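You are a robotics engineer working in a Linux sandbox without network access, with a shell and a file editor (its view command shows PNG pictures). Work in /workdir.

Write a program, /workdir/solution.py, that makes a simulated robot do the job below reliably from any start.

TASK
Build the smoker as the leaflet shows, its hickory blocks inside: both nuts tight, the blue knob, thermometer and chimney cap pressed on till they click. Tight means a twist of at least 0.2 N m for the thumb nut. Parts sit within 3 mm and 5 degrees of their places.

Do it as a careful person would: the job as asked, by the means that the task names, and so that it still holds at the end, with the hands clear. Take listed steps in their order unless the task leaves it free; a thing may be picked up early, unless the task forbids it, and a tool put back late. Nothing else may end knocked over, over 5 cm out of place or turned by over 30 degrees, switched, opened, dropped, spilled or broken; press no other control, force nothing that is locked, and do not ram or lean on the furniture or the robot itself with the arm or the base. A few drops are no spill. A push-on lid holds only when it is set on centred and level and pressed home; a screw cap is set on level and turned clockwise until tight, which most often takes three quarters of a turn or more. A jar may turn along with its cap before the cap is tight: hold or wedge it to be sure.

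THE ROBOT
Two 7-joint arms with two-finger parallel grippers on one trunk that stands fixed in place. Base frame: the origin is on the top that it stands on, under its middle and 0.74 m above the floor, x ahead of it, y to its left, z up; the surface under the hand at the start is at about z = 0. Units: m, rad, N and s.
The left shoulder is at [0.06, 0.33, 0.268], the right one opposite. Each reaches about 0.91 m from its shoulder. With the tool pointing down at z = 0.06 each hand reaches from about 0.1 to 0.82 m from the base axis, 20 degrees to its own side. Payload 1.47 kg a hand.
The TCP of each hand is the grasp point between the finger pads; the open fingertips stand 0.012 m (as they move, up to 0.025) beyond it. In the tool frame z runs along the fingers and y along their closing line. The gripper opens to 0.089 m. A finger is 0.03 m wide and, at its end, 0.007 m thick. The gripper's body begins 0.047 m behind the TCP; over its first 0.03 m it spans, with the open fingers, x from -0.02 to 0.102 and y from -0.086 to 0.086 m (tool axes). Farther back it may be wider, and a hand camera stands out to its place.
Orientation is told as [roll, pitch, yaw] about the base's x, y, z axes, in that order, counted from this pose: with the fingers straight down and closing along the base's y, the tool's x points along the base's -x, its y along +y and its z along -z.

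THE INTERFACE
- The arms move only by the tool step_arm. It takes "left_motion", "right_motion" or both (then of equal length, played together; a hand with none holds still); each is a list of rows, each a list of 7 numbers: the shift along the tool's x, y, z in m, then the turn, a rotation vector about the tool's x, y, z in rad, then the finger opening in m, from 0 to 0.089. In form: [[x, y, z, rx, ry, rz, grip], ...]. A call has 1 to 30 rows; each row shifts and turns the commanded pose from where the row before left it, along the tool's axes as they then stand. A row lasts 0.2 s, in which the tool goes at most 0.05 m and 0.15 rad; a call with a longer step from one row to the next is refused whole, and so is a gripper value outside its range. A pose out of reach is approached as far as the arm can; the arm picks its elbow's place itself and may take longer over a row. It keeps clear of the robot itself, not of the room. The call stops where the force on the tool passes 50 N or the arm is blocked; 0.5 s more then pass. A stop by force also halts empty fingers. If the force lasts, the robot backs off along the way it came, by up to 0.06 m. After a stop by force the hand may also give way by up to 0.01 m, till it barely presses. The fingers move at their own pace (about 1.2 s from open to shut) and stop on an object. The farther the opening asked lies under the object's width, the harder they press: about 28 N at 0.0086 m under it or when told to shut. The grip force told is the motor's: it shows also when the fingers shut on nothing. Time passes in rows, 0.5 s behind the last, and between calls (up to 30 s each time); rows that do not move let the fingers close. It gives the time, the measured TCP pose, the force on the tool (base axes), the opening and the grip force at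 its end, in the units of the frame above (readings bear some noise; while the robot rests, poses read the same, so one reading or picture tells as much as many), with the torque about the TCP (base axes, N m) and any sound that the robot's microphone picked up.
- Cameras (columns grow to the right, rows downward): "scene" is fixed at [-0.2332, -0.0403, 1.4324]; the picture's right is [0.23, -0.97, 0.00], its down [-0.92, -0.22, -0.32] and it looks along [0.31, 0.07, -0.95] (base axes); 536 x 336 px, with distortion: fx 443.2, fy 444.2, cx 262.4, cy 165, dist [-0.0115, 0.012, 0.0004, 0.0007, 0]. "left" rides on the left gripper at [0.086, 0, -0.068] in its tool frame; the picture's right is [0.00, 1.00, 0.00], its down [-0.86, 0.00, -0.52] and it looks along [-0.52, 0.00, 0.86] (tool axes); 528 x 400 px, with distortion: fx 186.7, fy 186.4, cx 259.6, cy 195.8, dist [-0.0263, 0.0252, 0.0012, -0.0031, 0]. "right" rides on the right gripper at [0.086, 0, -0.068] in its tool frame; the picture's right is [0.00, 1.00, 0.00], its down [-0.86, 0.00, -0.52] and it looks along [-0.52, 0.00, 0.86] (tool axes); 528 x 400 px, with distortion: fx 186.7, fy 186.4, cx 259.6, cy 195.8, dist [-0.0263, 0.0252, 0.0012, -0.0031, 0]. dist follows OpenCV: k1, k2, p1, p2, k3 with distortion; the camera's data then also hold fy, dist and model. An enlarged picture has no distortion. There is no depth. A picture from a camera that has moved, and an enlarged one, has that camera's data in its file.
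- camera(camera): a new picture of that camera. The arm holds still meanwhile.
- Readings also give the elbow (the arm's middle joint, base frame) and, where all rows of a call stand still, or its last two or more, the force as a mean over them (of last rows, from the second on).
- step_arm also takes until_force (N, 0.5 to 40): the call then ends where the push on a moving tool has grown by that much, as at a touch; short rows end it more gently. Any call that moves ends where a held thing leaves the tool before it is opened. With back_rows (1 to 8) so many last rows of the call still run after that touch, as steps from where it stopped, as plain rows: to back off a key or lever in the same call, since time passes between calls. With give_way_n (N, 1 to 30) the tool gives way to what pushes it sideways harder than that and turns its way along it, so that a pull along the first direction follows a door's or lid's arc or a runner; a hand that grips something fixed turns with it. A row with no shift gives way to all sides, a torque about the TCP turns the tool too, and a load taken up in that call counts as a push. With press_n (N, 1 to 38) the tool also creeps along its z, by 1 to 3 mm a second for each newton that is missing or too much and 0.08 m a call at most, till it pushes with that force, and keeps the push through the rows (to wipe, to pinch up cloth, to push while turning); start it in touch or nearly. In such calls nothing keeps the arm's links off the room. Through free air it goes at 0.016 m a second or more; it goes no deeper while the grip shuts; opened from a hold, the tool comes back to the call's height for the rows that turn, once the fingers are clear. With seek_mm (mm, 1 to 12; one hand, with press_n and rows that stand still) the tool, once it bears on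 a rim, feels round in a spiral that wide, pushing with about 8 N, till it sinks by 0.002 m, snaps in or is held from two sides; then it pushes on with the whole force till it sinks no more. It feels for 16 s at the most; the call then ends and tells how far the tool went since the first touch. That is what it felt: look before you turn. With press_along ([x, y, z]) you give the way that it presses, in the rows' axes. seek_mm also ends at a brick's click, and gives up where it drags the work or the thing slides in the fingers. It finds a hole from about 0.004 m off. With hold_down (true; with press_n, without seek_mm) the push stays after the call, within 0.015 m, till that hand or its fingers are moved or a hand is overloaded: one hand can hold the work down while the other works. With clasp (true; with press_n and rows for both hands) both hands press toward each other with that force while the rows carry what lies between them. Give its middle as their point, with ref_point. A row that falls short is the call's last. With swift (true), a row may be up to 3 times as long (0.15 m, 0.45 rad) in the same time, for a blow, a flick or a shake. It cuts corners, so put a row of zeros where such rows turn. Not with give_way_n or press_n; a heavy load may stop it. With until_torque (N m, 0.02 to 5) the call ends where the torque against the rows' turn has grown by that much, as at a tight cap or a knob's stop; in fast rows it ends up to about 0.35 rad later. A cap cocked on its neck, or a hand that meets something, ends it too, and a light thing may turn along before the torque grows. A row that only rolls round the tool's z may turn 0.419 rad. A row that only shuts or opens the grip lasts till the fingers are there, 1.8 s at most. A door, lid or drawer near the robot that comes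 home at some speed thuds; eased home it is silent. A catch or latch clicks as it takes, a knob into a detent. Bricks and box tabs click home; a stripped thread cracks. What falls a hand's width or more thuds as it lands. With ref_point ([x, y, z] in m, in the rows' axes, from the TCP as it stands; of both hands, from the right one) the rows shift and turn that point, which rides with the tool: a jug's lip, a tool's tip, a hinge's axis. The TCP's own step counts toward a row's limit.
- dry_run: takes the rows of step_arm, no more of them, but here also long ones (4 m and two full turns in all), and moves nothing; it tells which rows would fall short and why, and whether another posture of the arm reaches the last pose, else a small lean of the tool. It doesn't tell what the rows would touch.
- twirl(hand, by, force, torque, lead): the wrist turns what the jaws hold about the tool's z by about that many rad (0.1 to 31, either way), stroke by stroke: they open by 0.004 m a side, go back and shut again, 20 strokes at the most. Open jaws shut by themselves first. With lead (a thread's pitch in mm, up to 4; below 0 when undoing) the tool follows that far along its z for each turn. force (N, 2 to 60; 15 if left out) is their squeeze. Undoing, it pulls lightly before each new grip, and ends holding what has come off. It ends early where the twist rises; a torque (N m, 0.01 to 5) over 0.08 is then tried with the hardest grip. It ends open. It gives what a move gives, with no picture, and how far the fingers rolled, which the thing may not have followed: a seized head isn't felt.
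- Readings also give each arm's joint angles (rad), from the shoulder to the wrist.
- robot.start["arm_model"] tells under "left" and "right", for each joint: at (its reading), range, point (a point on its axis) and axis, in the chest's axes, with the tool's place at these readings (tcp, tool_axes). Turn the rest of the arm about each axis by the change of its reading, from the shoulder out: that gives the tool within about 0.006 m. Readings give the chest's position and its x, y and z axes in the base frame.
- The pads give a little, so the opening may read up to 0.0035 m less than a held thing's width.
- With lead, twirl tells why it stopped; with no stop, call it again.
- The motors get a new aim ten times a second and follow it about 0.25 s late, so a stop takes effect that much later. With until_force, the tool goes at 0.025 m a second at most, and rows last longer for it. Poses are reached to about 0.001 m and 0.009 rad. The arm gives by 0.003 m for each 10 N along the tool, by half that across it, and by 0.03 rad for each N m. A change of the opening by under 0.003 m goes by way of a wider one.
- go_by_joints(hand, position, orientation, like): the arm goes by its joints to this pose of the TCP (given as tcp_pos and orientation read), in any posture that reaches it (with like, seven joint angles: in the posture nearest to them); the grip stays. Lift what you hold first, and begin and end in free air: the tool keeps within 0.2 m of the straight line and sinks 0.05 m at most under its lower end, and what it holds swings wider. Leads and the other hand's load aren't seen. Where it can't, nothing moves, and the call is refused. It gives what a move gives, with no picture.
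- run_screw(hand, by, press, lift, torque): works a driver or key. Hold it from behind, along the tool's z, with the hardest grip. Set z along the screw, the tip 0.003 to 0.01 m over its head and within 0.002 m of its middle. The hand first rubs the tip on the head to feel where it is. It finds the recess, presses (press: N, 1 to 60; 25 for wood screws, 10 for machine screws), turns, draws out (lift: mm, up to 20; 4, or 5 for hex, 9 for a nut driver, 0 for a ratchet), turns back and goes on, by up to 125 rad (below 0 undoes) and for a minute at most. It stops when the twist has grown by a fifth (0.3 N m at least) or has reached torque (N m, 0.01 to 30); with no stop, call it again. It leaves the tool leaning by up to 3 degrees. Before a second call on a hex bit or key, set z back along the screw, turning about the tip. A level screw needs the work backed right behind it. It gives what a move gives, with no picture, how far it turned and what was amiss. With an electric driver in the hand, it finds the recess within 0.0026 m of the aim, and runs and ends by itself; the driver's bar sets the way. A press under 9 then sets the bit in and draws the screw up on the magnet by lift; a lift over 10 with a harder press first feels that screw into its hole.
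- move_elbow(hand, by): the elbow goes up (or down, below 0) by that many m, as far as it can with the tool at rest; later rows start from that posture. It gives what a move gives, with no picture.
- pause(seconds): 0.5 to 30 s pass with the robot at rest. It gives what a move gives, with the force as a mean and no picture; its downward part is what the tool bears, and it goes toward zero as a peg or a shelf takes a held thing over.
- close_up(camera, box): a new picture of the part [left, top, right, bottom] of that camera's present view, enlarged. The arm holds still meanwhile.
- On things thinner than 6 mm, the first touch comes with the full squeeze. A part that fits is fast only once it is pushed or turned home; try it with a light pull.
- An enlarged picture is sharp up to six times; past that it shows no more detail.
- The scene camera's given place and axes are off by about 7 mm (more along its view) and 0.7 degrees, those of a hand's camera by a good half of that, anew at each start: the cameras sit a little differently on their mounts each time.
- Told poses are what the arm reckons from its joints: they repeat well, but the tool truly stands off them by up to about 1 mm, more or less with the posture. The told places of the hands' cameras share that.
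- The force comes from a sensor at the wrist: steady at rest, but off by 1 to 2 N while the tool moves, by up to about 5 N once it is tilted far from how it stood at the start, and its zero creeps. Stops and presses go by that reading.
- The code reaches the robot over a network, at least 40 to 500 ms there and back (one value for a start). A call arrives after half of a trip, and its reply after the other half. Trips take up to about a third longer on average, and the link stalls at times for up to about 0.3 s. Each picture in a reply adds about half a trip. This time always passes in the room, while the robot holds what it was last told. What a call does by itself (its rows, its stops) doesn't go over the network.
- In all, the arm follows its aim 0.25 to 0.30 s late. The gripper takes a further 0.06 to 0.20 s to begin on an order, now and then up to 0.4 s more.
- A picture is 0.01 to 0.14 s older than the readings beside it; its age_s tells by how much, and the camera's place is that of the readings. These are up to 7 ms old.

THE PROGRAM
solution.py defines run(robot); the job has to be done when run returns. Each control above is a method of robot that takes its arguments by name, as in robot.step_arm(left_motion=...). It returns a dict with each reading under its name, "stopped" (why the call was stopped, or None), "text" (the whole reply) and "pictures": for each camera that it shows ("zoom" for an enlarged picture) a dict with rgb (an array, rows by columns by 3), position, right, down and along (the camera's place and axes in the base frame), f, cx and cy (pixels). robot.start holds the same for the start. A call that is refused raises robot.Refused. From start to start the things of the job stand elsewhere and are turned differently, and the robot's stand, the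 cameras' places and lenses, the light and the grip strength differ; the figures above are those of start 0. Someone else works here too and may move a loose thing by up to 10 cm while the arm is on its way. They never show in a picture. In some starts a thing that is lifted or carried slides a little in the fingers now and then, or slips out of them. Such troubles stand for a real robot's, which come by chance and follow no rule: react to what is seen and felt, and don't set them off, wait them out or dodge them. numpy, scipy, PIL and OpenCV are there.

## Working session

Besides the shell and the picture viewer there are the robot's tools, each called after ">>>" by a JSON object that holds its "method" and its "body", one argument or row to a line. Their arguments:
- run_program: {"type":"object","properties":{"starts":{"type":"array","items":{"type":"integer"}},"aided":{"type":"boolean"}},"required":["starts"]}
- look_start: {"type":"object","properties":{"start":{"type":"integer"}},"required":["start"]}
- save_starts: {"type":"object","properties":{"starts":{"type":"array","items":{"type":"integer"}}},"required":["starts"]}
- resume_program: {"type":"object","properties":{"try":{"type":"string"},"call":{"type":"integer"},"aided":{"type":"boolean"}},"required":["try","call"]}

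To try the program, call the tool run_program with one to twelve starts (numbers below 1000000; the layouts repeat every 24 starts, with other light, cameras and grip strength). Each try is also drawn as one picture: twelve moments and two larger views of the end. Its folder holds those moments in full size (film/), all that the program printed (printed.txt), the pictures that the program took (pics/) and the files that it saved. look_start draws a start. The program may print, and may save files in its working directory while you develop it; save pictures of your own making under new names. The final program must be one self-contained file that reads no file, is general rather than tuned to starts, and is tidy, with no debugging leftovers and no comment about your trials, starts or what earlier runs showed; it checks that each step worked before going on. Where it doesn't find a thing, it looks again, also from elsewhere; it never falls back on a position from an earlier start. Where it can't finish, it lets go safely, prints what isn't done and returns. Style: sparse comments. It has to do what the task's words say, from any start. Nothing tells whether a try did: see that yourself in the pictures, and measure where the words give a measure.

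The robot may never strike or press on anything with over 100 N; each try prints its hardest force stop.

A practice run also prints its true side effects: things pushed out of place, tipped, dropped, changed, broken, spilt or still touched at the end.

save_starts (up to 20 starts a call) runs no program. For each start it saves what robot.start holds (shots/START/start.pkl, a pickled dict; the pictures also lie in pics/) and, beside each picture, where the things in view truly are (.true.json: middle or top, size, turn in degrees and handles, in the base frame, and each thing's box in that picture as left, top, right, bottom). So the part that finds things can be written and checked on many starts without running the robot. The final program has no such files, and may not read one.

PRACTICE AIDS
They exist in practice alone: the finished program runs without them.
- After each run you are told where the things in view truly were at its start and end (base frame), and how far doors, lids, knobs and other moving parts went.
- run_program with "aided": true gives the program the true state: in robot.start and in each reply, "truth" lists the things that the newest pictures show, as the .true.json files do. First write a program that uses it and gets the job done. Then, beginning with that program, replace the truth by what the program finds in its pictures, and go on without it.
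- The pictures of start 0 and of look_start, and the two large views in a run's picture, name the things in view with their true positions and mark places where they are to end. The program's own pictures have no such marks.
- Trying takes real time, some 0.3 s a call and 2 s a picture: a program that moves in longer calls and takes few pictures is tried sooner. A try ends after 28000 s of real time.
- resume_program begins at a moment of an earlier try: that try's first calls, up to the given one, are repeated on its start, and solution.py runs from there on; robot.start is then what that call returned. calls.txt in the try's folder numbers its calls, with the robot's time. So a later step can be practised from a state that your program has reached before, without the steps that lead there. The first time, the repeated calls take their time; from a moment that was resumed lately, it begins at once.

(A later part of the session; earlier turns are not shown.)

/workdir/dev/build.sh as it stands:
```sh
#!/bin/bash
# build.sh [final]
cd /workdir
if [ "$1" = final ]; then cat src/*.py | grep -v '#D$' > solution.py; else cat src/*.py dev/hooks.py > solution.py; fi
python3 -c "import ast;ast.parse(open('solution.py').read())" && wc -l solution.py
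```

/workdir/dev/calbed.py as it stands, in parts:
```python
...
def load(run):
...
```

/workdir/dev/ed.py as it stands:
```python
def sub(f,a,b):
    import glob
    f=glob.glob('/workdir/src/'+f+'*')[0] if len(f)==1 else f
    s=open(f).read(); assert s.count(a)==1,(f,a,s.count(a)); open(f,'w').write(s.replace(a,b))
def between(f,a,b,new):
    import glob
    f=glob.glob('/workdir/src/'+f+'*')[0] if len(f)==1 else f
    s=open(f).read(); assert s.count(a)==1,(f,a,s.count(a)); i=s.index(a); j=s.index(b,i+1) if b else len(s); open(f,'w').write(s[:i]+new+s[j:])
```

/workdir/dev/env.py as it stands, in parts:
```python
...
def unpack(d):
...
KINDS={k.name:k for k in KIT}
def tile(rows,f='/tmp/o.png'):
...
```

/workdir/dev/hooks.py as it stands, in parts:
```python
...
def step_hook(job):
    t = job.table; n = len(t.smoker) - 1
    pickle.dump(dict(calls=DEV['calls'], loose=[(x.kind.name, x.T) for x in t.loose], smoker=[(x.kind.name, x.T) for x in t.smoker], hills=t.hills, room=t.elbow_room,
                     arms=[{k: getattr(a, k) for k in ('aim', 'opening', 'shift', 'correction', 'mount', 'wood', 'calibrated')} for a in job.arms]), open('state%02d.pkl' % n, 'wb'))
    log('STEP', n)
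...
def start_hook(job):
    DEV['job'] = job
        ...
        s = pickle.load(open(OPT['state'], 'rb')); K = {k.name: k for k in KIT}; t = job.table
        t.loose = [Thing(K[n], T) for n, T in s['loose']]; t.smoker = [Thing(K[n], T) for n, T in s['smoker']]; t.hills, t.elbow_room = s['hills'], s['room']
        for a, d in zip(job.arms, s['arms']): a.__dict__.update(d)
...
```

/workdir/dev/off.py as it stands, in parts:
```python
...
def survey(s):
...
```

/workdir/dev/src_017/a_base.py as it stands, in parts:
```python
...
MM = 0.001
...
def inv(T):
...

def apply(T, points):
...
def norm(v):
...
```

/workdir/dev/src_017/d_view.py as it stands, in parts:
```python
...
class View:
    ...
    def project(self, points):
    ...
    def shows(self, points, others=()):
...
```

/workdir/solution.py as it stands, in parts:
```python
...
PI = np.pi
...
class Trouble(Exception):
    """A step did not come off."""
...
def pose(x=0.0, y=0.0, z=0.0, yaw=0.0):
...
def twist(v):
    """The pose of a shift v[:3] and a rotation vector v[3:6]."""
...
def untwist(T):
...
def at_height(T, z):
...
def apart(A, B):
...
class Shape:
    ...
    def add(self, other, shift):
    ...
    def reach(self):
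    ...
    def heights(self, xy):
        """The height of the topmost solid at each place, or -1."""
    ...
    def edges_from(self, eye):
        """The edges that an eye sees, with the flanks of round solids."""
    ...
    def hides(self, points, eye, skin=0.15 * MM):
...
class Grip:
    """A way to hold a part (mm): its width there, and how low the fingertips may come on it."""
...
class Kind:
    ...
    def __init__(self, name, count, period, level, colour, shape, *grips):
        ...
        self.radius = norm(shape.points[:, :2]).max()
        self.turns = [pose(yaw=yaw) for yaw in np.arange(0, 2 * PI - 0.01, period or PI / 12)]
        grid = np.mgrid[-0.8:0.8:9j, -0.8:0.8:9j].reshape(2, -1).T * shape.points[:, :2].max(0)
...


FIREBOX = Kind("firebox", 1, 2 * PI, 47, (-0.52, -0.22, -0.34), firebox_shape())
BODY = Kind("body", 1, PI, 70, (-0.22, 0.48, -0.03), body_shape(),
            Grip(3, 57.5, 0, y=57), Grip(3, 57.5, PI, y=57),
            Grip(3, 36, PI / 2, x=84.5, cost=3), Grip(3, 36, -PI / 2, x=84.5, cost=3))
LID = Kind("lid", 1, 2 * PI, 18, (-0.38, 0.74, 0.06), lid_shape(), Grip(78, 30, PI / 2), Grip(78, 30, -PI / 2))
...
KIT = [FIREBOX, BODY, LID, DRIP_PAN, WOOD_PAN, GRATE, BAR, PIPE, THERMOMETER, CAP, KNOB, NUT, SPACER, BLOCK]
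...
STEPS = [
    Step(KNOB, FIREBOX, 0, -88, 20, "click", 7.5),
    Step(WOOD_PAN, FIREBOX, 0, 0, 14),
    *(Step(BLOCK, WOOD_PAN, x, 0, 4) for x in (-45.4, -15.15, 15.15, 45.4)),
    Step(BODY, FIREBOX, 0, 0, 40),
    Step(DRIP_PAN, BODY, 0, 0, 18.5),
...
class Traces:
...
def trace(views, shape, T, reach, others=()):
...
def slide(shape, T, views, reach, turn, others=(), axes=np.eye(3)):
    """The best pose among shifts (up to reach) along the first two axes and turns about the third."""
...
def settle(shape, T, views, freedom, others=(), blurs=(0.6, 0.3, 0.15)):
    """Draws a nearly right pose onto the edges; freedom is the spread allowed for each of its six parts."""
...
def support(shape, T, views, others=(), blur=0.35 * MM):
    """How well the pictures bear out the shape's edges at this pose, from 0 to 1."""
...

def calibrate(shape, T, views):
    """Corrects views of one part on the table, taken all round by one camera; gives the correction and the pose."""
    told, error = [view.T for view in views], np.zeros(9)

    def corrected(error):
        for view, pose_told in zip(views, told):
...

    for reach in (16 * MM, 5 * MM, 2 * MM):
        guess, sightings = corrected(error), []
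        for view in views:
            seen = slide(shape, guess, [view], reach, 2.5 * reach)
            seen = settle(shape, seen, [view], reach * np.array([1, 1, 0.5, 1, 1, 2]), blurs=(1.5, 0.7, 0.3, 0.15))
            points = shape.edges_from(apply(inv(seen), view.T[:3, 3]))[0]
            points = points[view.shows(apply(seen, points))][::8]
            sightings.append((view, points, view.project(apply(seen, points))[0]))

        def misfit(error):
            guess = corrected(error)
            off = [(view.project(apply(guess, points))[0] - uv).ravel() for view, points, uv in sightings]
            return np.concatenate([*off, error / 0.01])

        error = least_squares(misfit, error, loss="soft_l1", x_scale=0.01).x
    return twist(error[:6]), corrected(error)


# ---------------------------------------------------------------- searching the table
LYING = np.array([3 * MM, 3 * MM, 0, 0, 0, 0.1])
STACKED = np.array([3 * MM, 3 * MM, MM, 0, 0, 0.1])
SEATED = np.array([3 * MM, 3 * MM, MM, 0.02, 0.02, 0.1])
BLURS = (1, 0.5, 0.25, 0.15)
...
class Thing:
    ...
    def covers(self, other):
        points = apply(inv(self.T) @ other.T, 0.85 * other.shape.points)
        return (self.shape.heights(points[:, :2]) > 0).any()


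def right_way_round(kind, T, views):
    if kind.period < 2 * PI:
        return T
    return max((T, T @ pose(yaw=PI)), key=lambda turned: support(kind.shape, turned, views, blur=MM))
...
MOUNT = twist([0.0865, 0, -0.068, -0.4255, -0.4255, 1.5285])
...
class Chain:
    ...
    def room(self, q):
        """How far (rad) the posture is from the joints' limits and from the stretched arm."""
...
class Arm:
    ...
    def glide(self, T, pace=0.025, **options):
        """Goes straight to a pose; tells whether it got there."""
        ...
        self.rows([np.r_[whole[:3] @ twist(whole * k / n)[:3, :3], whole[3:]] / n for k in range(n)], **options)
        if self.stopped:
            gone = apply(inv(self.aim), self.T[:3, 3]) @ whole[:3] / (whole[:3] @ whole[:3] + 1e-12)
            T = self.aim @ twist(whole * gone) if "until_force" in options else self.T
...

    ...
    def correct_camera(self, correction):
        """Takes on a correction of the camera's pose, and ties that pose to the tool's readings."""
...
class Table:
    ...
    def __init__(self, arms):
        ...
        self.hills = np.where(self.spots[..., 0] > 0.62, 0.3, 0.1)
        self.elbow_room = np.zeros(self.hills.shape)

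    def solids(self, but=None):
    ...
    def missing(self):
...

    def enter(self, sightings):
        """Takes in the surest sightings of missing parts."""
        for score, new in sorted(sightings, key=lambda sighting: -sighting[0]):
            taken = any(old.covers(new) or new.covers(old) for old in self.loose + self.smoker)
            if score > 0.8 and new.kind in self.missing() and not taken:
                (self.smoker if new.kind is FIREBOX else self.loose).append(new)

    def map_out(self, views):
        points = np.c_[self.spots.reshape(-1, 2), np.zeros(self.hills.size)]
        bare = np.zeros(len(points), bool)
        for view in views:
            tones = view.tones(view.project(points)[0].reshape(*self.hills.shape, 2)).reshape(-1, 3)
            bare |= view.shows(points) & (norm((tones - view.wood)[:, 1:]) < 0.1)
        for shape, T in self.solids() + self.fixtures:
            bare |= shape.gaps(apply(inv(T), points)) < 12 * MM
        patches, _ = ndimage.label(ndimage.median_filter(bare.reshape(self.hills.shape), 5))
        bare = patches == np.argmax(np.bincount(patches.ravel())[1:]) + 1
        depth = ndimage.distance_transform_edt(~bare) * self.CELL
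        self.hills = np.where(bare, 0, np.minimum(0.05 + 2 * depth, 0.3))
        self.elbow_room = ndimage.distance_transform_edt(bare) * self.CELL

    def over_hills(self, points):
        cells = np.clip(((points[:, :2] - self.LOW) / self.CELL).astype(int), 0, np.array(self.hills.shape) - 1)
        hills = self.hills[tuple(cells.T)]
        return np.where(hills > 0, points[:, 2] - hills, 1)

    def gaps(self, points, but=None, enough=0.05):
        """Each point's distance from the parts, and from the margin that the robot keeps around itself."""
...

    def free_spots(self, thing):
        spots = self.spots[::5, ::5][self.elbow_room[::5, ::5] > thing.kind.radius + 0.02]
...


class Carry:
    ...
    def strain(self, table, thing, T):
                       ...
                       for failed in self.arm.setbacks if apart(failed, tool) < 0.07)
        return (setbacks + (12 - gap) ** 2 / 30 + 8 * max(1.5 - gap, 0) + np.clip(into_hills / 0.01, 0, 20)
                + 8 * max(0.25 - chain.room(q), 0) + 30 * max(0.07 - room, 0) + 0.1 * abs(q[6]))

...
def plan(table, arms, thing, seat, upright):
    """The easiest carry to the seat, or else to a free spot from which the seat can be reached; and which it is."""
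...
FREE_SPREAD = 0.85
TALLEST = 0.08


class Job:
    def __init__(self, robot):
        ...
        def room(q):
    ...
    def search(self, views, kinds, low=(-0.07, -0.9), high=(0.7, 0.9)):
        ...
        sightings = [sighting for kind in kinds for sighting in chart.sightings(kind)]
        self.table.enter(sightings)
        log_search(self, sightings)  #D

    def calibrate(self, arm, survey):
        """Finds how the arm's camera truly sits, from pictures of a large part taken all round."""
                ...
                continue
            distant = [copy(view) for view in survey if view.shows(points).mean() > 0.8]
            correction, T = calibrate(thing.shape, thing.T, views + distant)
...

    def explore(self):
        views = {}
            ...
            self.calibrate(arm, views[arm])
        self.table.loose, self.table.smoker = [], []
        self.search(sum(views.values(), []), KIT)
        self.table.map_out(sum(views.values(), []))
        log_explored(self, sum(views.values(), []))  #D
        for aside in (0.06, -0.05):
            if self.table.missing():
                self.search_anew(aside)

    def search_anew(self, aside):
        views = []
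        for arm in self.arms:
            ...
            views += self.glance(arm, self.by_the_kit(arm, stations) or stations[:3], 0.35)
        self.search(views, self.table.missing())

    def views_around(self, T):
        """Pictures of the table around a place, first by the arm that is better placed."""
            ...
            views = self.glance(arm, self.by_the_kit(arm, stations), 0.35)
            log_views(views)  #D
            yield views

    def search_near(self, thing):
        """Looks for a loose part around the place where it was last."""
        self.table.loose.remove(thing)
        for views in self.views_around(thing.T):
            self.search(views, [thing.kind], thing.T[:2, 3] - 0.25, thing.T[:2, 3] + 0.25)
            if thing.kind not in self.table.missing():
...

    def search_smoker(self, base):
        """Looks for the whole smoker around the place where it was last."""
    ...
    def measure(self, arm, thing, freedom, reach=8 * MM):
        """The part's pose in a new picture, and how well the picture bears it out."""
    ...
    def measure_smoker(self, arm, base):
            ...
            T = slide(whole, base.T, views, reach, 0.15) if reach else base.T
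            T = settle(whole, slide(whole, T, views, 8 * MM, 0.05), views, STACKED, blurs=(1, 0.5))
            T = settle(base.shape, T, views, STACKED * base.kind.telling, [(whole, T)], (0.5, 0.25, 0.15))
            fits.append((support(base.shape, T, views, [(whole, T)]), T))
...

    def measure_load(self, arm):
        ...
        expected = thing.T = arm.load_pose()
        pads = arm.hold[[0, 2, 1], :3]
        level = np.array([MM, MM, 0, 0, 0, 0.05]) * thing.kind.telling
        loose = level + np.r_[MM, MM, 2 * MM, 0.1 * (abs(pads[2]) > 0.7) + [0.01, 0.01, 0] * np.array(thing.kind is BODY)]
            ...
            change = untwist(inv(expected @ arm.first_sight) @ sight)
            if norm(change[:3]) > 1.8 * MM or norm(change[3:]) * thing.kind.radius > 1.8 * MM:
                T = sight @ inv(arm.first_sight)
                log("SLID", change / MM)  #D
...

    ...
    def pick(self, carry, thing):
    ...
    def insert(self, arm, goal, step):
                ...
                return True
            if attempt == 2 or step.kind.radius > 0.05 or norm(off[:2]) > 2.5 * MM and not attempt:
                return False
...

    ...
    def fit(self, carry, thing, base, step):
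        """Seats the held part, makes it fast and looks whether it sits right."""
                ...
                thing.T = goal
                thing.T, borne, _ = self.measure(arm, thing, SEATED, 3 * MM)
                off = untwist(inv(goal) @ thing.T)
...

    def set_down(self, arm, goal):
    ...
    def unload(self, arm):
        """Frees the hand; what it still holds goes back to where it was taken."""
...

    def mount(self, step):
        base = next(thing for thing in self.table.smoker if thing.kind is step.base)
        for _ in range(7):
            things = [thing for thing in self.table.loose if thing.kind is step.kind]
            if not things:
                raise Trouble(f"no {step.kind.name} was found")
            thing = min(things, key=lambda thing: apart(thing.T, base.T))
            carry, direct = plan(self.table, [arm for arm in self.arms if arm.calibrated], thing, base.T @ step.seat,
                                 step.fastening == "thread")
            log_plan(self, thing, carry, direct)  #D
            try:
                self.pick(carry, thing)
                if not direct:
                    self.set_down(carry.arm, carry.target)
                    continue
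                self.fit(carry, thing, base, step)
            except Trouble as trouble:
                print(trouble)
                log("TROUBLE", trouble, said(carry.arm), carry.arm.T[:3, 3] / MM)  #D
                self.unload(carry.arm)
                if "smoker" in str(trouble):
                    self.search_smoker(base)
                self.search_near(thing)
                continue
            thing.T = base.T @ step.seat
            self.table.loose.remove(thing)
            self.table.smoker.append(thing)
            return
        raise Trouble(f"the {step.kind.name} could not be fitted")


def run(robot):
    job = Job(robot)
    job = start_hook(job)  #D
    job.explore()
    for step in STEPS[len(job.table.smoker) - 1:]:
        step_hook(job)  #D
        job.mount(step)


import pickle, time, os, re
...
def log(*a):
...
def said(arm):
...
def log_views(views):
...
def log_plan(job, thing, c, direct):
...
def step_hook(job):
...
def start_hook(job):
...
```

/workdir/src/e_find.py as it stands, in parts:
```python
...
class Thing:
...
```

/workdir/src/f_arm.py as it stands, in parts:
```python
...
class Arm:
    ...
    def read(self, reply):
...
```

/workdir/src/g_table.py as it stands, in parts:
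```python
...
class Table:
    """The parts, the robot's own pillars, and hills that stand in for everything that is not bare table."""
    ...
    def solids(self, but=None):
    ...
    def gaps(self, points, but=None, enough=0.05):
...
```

View /tmp/o.png

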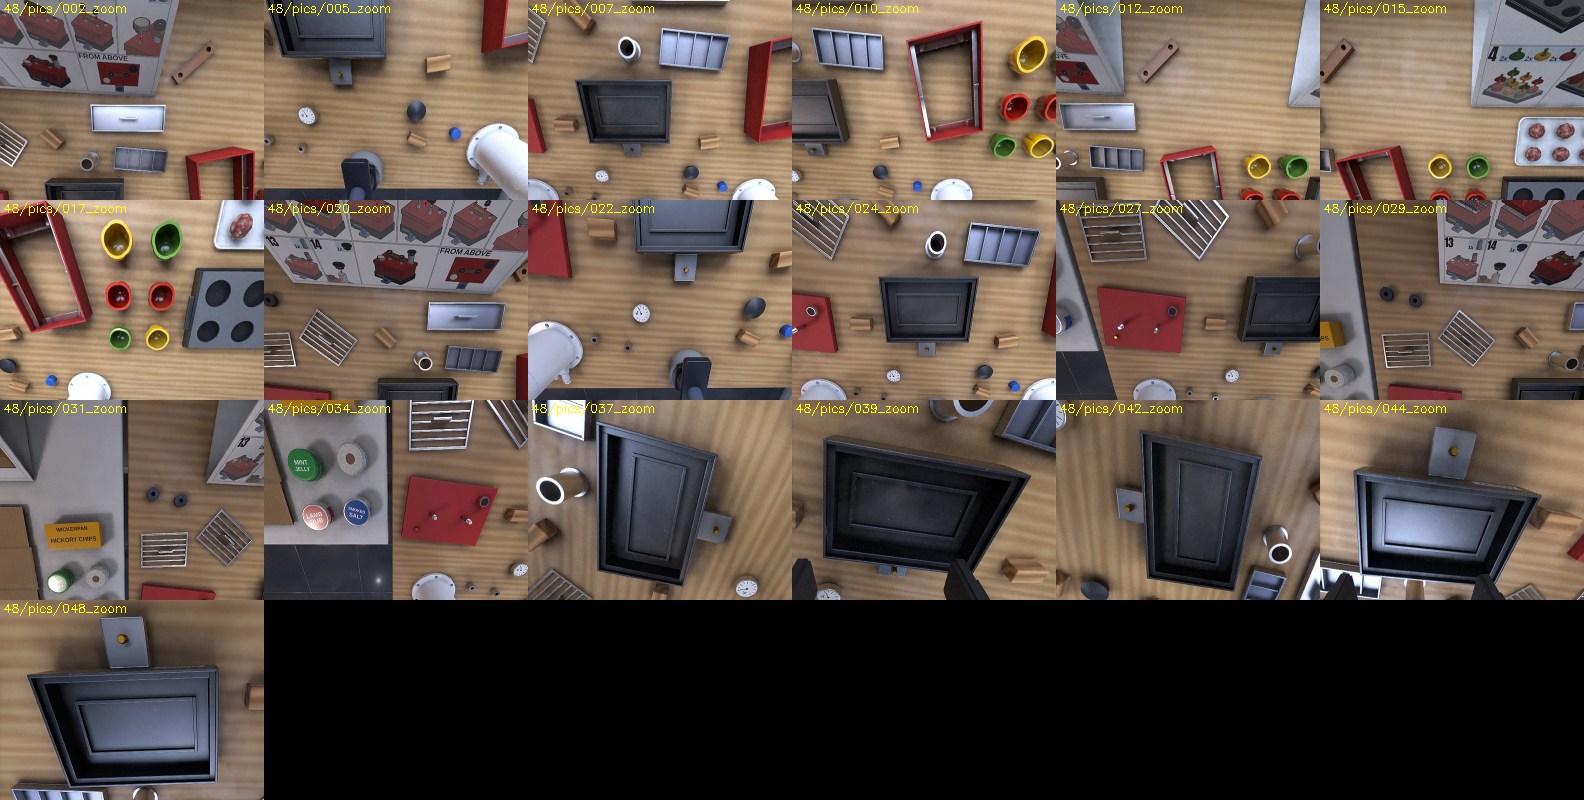

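View /workdir/pics/leaf.png

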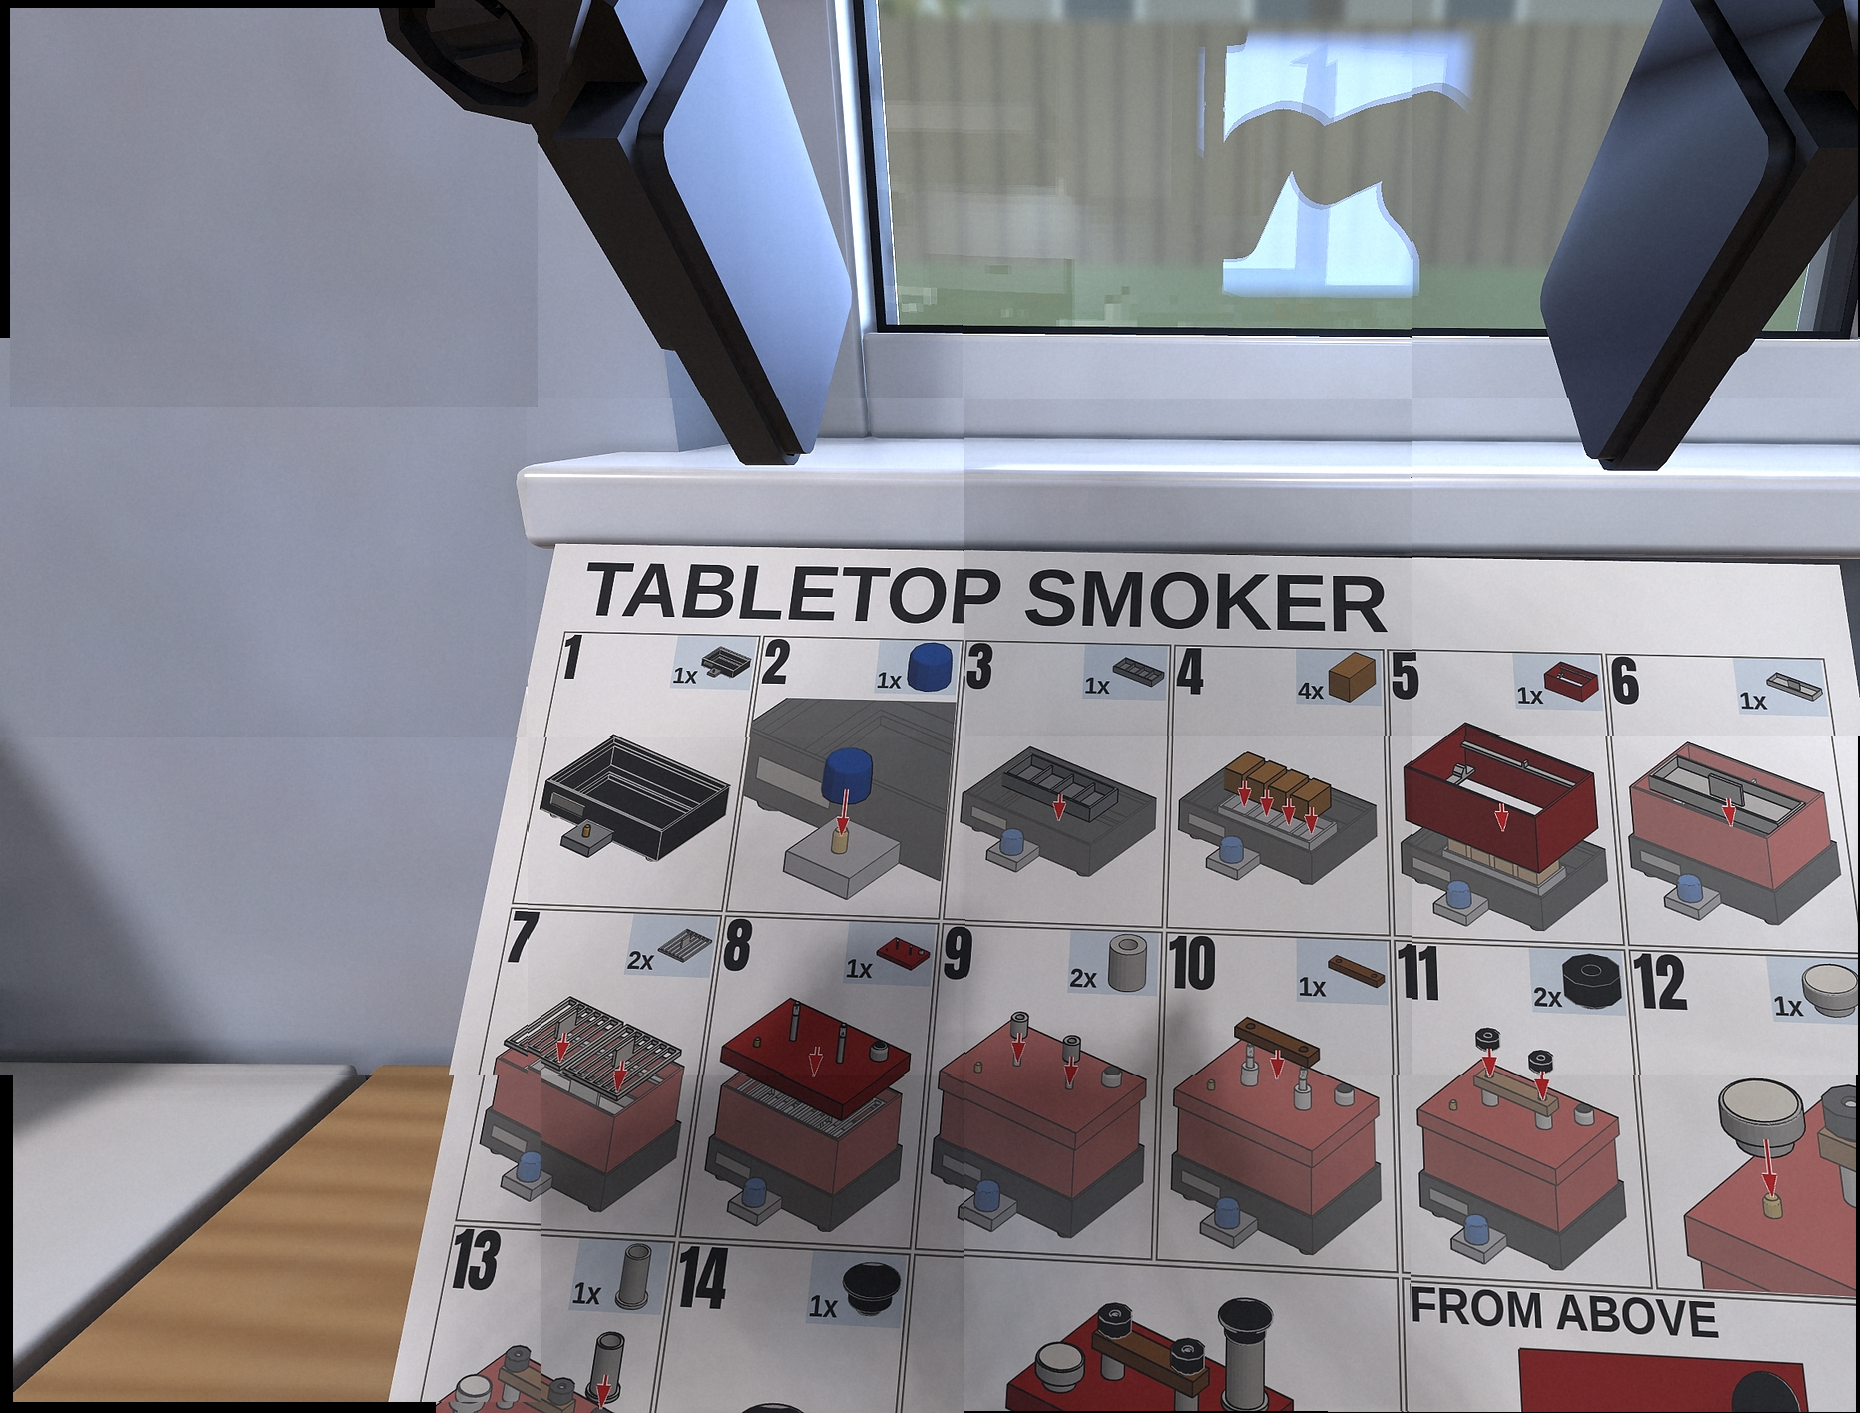

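```bash
cd /workdir && cat > /tmp/h.py <<'E'
exec(open('/workdir/dev/env.py').read())
class A: pass
rows=[]
for run in ('018_start51','018_start48','018_start54'):
    st=pickle.load(open(f'runs/{run}/state00.pkl','rb'))
    views=[unpack(d) for d in pickle.load(open(f'runs/{run}/survey.pkl','rb'))]
    arms=[]
    for y in (-.33,.33):
        a=A(); a.chain=A(); a.chain.shoulder=np.array([.06,y,.268]); arms.append(a)
    t=Table(arms); t.loose=[Thing(KINDS[n],T) for n,T in st['loose']]; t.smoker=[Thing(KINDS[n],T) for n,T in st['smoker']]
    print(run,[(n,T[:2,3].round(3)) for n,T in st['smoker']],len(st['loose']))
    points = np.c_[t.spots.reshape(-1, 2), np.zeros(t.hills.size)]
    bare = np.zeros(len(points), bool)
    for view in views:
        tones = view.tones(view.project(points)[0].reshape(*t.hills.shape, 2)).reshape(-1, 3)
        bare |= view.shows(points) & (norm((tones - view.wood)[:, 1:]) < 0.1)
    own=np.zeros(len(points),bool)
    for shape, T in t.solids() + t.fixtures: own |= shape.gaps(apply(inv(T), points)) < 12 * MM
    im=np.stack([bare*255,own*255,st['hills'].ravel()*800],-1).reshape(*t.hills.shape,3).astype(np.uint8)
    rows.append([cv2.resize(im[::-1,::-1],None,fx=2,fy=2,interpolation=0)])
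tile(rows)
E
python3 /tmp/h.py; grep -a 'search\|calib' runs/018_start51/log.txt | cut -c1-330 | head -20
```

```text
018_start51 [('firebox', array([ 0.25, -0.03]))] 19
018_start48 [('firebox', array([0.31, 0.03]))] 19
018_start54 [('firebox', array([0.32, 0.32]))] 19
[28 28 55] search firebox 1.11 body 1.10 lid 1.01 drip pan 0.92 wood pan 1.09 | rest  | missing ['grate', 'bar', 'pipe', 'thermometer', 'cap', 'knob', 'nut', 'spacer', 'block']
[36 45 80] calibration right firebox [-2.  -0.6  3.7  3.4  1.2  5.3] [  249.3   -27.7     0.      0.      0.  -1586.8] [0.39 0.39 0.46 0.41]
[45 63 103] calibration left firebox [-3.3  0.  -4.2  8.1 -6.1  5. ] [  248.8   -28.3     0.      0.      0.  -1584.3] [0.58 0.65 0.55 0.65]
[45 63 117] search body 1.21 lid 1.21 drip pan 1.06 wood pan 1.29 grate 1.34 grate 1.35 bar 1.16 pipe 1.37 thermometer 1.18 cap 1.58 knob 1.25 nut 1.56 nut 1.45 spacer 1.59 spacer 1.51 block 1.06 block 1.02 block 1.02 block 0.86 | rest block 0.83 bar 0.79 bar 0.77 block 0.76 block 0.75 | missing ['firebox']
[60 96 155] search  | rest  | missing ['firebox']
[74 115 183] search firebox 1.29 | rest  | missing []
[216 350 559] search block 1.06 | rest block 0.84 | missing []
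[279 495 786] search block 1.06 | rest block 0.84 | missing []
[384 683 1074] search block 1.12 | rest  | missing []
[629 1041 1693] search  | rest  | missing ['bar']
[636 1049 1705] search  | rest  | missing ['bar']
[665 1077 1755] search  | rest  | missing ['bar']
```

View /tmp/o.png

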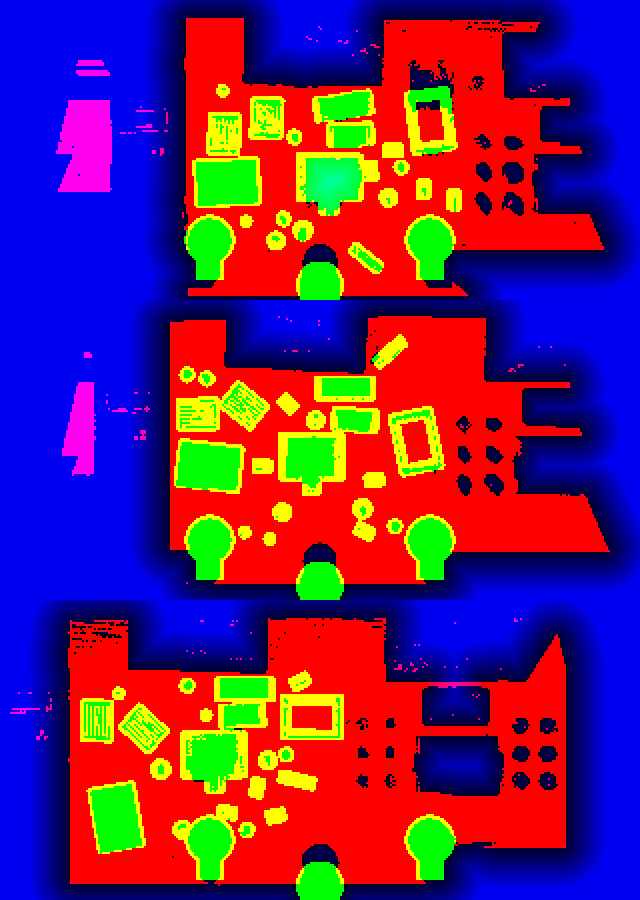

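```bash
cd /workdir && cp -r src dev/src_018 && cat > /tmp/e.py <<'E'
exec(open('dev/ed.py').read())
# constants
sub('h',"TALLEST = 0.08\n","TALLEST = 0.08\nTIGHT = 0.3\nPITCH = 1.25\n")
# calibration
between('d','\ndef calibrate(shape, T, views):','    def corrected','''def calibrate(shape, T, views, guess):
    """A camera's correction from its views all round a part on the table, the part's pose, and each view's support."""
    told, error = [view.T for view in views], np.r_[untwist(guess), 0, 0, 0]
    views = [copy(view) for view in views]

''')
between('d','    for reach in (16 * MM',None,'''    for reach in (16 * MM, 5 * MM, 2 * MM):
        expected, sightings = corrected(error), []
        for view in views:
            seen = slide(shape, expected, [view], reach, 2.5 * reach)
            seen = settle(shape, seen, [view], reach * np.array([1, 1, 0.5, 1, 1, 2]), blurs=(1.5, 0.7, 0.3, 0.15))
            points = shape.edges_from(apply(inv(seen), view.T[:3, 3]))[0]
            points = points[view.shows(apply(seen, points))][::8]
            sightings.append((view, points, view.project(apply(seen, points))[0]))

        def misfit(error):
            expected = corrected(error)
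            off = [(view.project(apply(expected, points))[0] - uv).ravel() for view, points, uv in sightings]
            return np.concatenate([*off, error / 0.01])

        error = least_squares(misfit, error, loss="soft_l1", x_scale=0.01).x
    found = corrected(error)
    return twist(error[:6]), found, np.array([support(shape, found, [view]) for view in views])
''')
between('h','            distant = [copy(view)','    def explore','''            distant = [view for view in survey if view.shows(points).mean() > 0.8]
            correction, T, borne = max(
                (calibrate(thing.shape, thing.T, views + distant, inv(MOUNT) @ pose(z=z * MM) @ MOUNT)
                 for z in range(-12, 13, 4)), key=lambda trial: trial[2][:len(views)].sum())
            log("calibration", arm.side, thing.kind.name, untwist(correction) / MM, untwist(T) / MM, borne[:len(views)])  #D
            if borne[:len(views)].mean() > 0.52 and borne[:len(views)].min() > 0.42:
                arm.correct_camera(correction)
                thing.T = arm.shift @ T
                for view in survey:
                    view.T = arm.shift @ view.T @ correction
                return

''')
sub('h',"""        self.table.loose, self.table.smoker = [], []
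        self.search(sum(views.values(), []), KIT)
        self.table.map_out(sum(views.values(), []))
""","""        self.table.loose = []
        self.search(sum(views.values(), []), KIT)
""")
sub('h',"        self.table.enter(sightings)\n","        self.table.enter(sightings)\n        self.table.map_out(views)\n")
sub('h',"""        for views in self.views_around(thing.T):
            self.search(views, [thing.kind], thing.T""","""        kinds = {other.kind for other in [thing, *self.table.loose] if apart(other.T, thing.T) < 0.25}
        for views in self.views_around(thing.T):
            self.search(views, kinds, thing.T""")
sub('h',"        self.search(views, self.table.missing())\n","        log_views(views)  #D\n        self.search(views, KIT)\n")
# table
between('g','    def enter(self','    def over_hills','''    def enter(self, sightings):
        """Takes in the surest sightings; a sure one replaces what was thought to lie there."""
        fresh = []
        for score, new in 2 * sorted(sightings, key=lambda sighting: -sighting[0]):
            if score < 0.8 or any(new.meets(other) for other in fresh + self.smoker):
                continue
            others = [old for old in self.loose if not new.meets(old)]
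            wanted = sum(other.kind is new.kind for other in others + self.smoker) < new.kind.count
            if wanted and (score > 1 or others == self.loose):
                self.loose = others
                (self.smoker if new.kind is FIREBOX else self.loose).append(new)
                fresh.append(new)

    def map_out(self, views):
        points = np.c_[self.spots.reshape(-1, 2), np.zeros(self.hills.size)]
        for view in views:
            tones = view.tones(view.project(points)[0].reshape(*self.hills.shape, 2)).reshape(-1, 3)
            self.bare |= view.shows(points) & (norm((tones - view.wood)[:, 1:]) < 0.1)
        for shape, T in self.solids() + self.fixtures:
            self.bare |= shape.gaps(apply(inv(T), points)) < 12 * MM
        patches, _ = ndimage.label(ndimage.median_filter(self.bare.reshape(self.hills.shape), 5))
        bare = patches == np.argmax(np.bincount(patches.ravel())[1:]) + 1
        depth = ndimage.distance_transform_edt(~bare) * self.CELL
        self.hills = np.where(bare, 0, np.minimum(0.05 + 2 * depth, 0.3))
        self.elbow_room = ndimage.distance_transform_edt(bare) * self.CELL

''')
sub('g',"        self.elbow_room = np.zeros(self.hills.shape)\n","        self.bare, self.elbow_room = np.zeros(self.hills.size, bool), np.zeros(self.hills.shape)\n")
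sub('e',"""        return (self.shape.heights(points[:, :2]) > 0).any()
""","""        return (self.shape.heights(points[:, :2]) > 0).any()

    def meets(self, other):
        near = apart(self.T, other.T) < self.kind.radius + other.kind.radius
        return near and (self.covers(other) or other.covers(self))
""")
sub('g',"""    def free_spots(self""","""    def hidden(self, thing, T, eye):
        \"\"\"The share of a part at this pose that other things hide from an eye.\"\"\"
        points = apply(T, thing.shape.points[::5])
        hidden = np.zeros(len(points), bool)
        for shape, place in self.solids(thing) + self.fixtures:
            if apart(place, T) < shape.reach() + 0.12:
                hidden |= shape.hides(apply(inv(place), points), apply(inv(place), eye), MM)
        return hidden.mean()

    def free_spots(self""")
sub('g',"""        return (setbacks + (12""","""        hidden = table.hidden(thing, T, apply(tool, MOUNT[:3, 3]))
        return (setbacks + 8 * hidden ** 2 + (12""")
sub('g',"""(12 - gap) ** 2 / 30 + 8 * max(1.5 - gap, 0) + np.clip(into_hills / 0.01, 0, 20)
                + 8 * max(0.25 - chain.room(q), 0) + 30 * max(0.07 - room, 0) + 0.1 * abs(q[6]))""","""(12 - gap) ** 2 / 30 + 8 * max(1.5 - gap, 0) + 0.1 * abs(q[6])
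                + np.clip(into_hills / 0.01, 0, 20) + 8 * max(0.25 - chain.room(q), 0) + 30 * max(0.07 - room, 0))""")
# body grip
sub('c',"""            Grip(3, 57.5, 0, y=57), Grip(3, 57.5, PI, y=57),
            Grip(3, 36, PI / 2, x=84.5, cost=3), Grip(3, 36, -PI / 2, x=84.5, cost=3))""","""            Grip(3, 38, PI / 2, x=84.5), Grip(3, 38, -PI / 2, x=84.5),
            Grip(3, 57.5, 0, y=57, cost=6), Grip(3, 57.5, PI, y=57, cost=6))""")
# arrival
sub('f',"""        if self.stopped:
            gone =""","""        if not self.stopped and norm(self.T[:3, 3] - T[:3, 3]) > 5 * MM + 0.5 * MM * options.get("until_force", 0):
            self.stopped = "it fell short"
        if self.stopped:
            gone =""")
# z nominal
sub('h',"views, STACKED, blurs=(1, 0.5))","views, LYING, blurs=(1, 0.5))")
sub('h',"views, STACKED * base.kind.telling","views, LYING * base.kind.telling")
sub('e',"STACKED = np.array([3 * MM, 3 * MM, MM, 0, 0, 0.1])\n","")
sub('h',"self.measure(arm, thing, SEATED, 3 * MM)","self.measure(arm, thing, SEATED if thing.kind.large else LYING, 3 * MM)")
sub('h',"step.kind.radius > 0.05 or","step.kind.large or")
sub('c',"        self.turns = [pose","        self.large = self.radius > 0.05\n        self.turns = [pose")
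# load
sub('h',"""        pads = arm.hold[[0, 2, 1], :3]
""","""        if sum(len(traces.points) for traces in trace(views, shape, expected, MM)) < 20:
            return
        pads = arm.hold[[0, 2, 1], :3]
""")
sub('h',"""            if norm(change[:3]) > 1.8 * MM or norm(change[3:]) * thing.kind.radius > 1.8 * MM:
""","""            moved = max(norm(change[:3]), norm(change[3:]) * thing.kind.radius) > 1.8 * MM
            if moved and support(shape, sight, views) > support(shape, T @ arm.first_sight, views) + 0.05:
""")
between('h','    def mount(self, step):',None,'''    def mount(self, step):
        base = next(thing for thing in self.table.smoker if thing.kind is step.base)
        for arm in self.arms:
            arm.setbacks.clear()
        for attempt in range(7):
            things = [thing for thing in self.table.loose if thing.kind is step.kind]
            if not things:
                raise Trouble(f"no {step.kind.name} was found")
            thing = min(things, key=lambda thing: apart(thing.T, base.T))
            carry, direct = plan(self.table, [arm for arm in self.arms if arm.calibrated], thing, base.T @ step.seat,
                                 step.fastening == "thread")
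            log_plan(self, thing, carry, direct)  #D
            try:
                carry.arm.setbacks.append(carry.source @ carry.tool)
                self.pick(carry, thing)
                carry.arm.setbacks[-1] = carry.target @ carry.tool
                if not direct:
                    self.set_down(carry.arm, carry.target)
                    carry.arm.setbacks.pop()
                    continue
                self.fit(carry, thing, base, step)
            except Trouble as trouble:
                print(trouble)
                log("TROUBLE", trouble, said(carry.arm), carry.arm.T[:3, 3] / MM)  #D
                self.unload(carry.arm)
                if "smoker" in str(trouble):
                    self.search_smoker(base)
                self.search_near(thing)
                continue
            thing.T = base.T @ step.seat
            self.table.loose.remove(thing)
            self.table.smoker.append(thing)
            return
        raise Trouble(f"the {step.kind.name} could not be fitted")

    def withdraw(self):
        for arm in self.arms:
            if arm.load:
                self.unload(arm)
            if arm.aim[2, 3] < 0.3:
                arm.glide(at_height(arm.aim, 0.3))


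def run(robot):
    job = Job(robot)
    job = start_hook(job)  #D
    try:
        job.explore()
        for step in STEPS[len(job.table.smoker) - 1:]:
            step_hook(job)  #D
            job.mount(step)
        print("The smoker is built.")
        log("BUILT")  #D
    except (Trouble, robot.Refused) as trouble:
        left = STEPS[max(len(job.table.smoker) - 1, 0):]
        print(f"Stopped: {trouble}. Not fitted: {', '.join(step.kind.name for step in left)}.")
        log("GAVE UP", trouble)  #D
    job.withdraw()
''')
sub('h',"""                self.search_anew(aside)
""","""                self.search_anew(aside)
        if not self.table.smoker:
            raise Trouble("no firebox was found")
""")
E
python3 /tmp/e.py && dev/build.sh && cat > dev/undef.py <<'E'
import ast,sys,builtins,symtable
src=open('/workdir/solution.py').read()
top=symtable.symtable(src,'s','exec'); g={s.get_name() for s in top.get_symbols() if s.is_assigned() or s.is_imported() or s.is_namespace()}
used=set()
def walk(t):
    for s in t.get_symbols():
        if s.is_referenced() and (s.is_global() or t is top):
            used.add(s.get_name())
            if s.get_name() not in g and not hasattr(builtins,s.get_name()): print('UNDEFINED',s.get_name(),'in',t.get_name())
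        if t.get_type()=='function' and s.is_local() and not s.is_referenced() and s.get_name() not in('_','self') and not s.get_name().startswith('.') and not any(s.get_name() in [x.get_name() for x in c.get_symbols()] for c in t.get_children()): print('unused local',s.get_name(),'in',t.get_name())
    for c in t.get_children(): walk(c)
walk(top); print('unused',g-used)
tree=ast.parse(src); st={n.attr for n in ast.walk(tree) if isinstance(n,ast.Attribute) and isinstance(n.ctx,ast.Store)}|{n.name for c in ast.walk(tree) if isinstance(c,ast.ClassDef) for n in c.body if isinstance(n,ast.FunctionDef)}
ld={n.attr for n in ast.walk(tree) if isinstance(n,ast.Attribute) and isinstance(n.ctx,ast.Load)}
print('attrs never read',st-ld-{'__init__'})
own={n.attr for n in ast.walk(tree) if isinstance(n,ast.Attribute) and isinstance(n.ctx,ast.Load) and (isinstance(n.value,ast.Name) and n.value.id in('self','arm','thing','carry','step','table','kind','view','base','job','grip','chain') or isinstance(n.value,ast.Attribute) and n.value.attr in('table','kind','carry','arm','grip','chain'))}
print('attrs never set',own-st)
print('long lines',[i+1 for i,l in enumerate(src.split('\nimport pickle')[0].split('\n')) if len(l)>120 and not l.endswith('#D')])
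E
python3 dev/undef.py
```

```text
1496 solution.py
UNDEFINED self in top
unused local here in slopes
unused local expected in misfit
unused local but in solids
unused local known in missing
unused local middle in by_the_kit
unused local chart in search
unused local aside in search_anew
unused local x in views_around
unused local y in views_around
unused local base in search_smoker
unused local attempt in mount
unused local scale in overlay
unused local job in log_explored
unused local a in step_hook
unused local K in start_hook
unused {'tilt_of'}
attrs never read {'__getattr__'}
attrs never set {'LOW', 'CELL', 'HIGH'}
long lines [573, 1001, 1211]
```

```bash
cd /workdir && sed -i "s/hills=t.hills, room=t.elbow_room,/hills=t.hills, room=t.elbow_room, bare=t.bare,/; s/t.hills, t.elbow_room = s\['hills'\], s\['room'\]/t.hills, t.elbow_room, t.bare = s['hills'], s['room'], s['bare']/" dev/hooks.py && sed -i "/unused local/d; s/and not hasattr(builtins,s.get_name())/and not hasattr(builtins,s.get_name()) and s.get_name()!='self'/" dev/undef.py && dev/build.sh && python3 dev/undef.py
```

```text
1496 solution.py
unused {'tilt_of'}
attrs never read {'__getattr__'}
attrs never set {'LOW', 'HIGH', 'CELL'}
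long lines [573, 1001, 1211]
```

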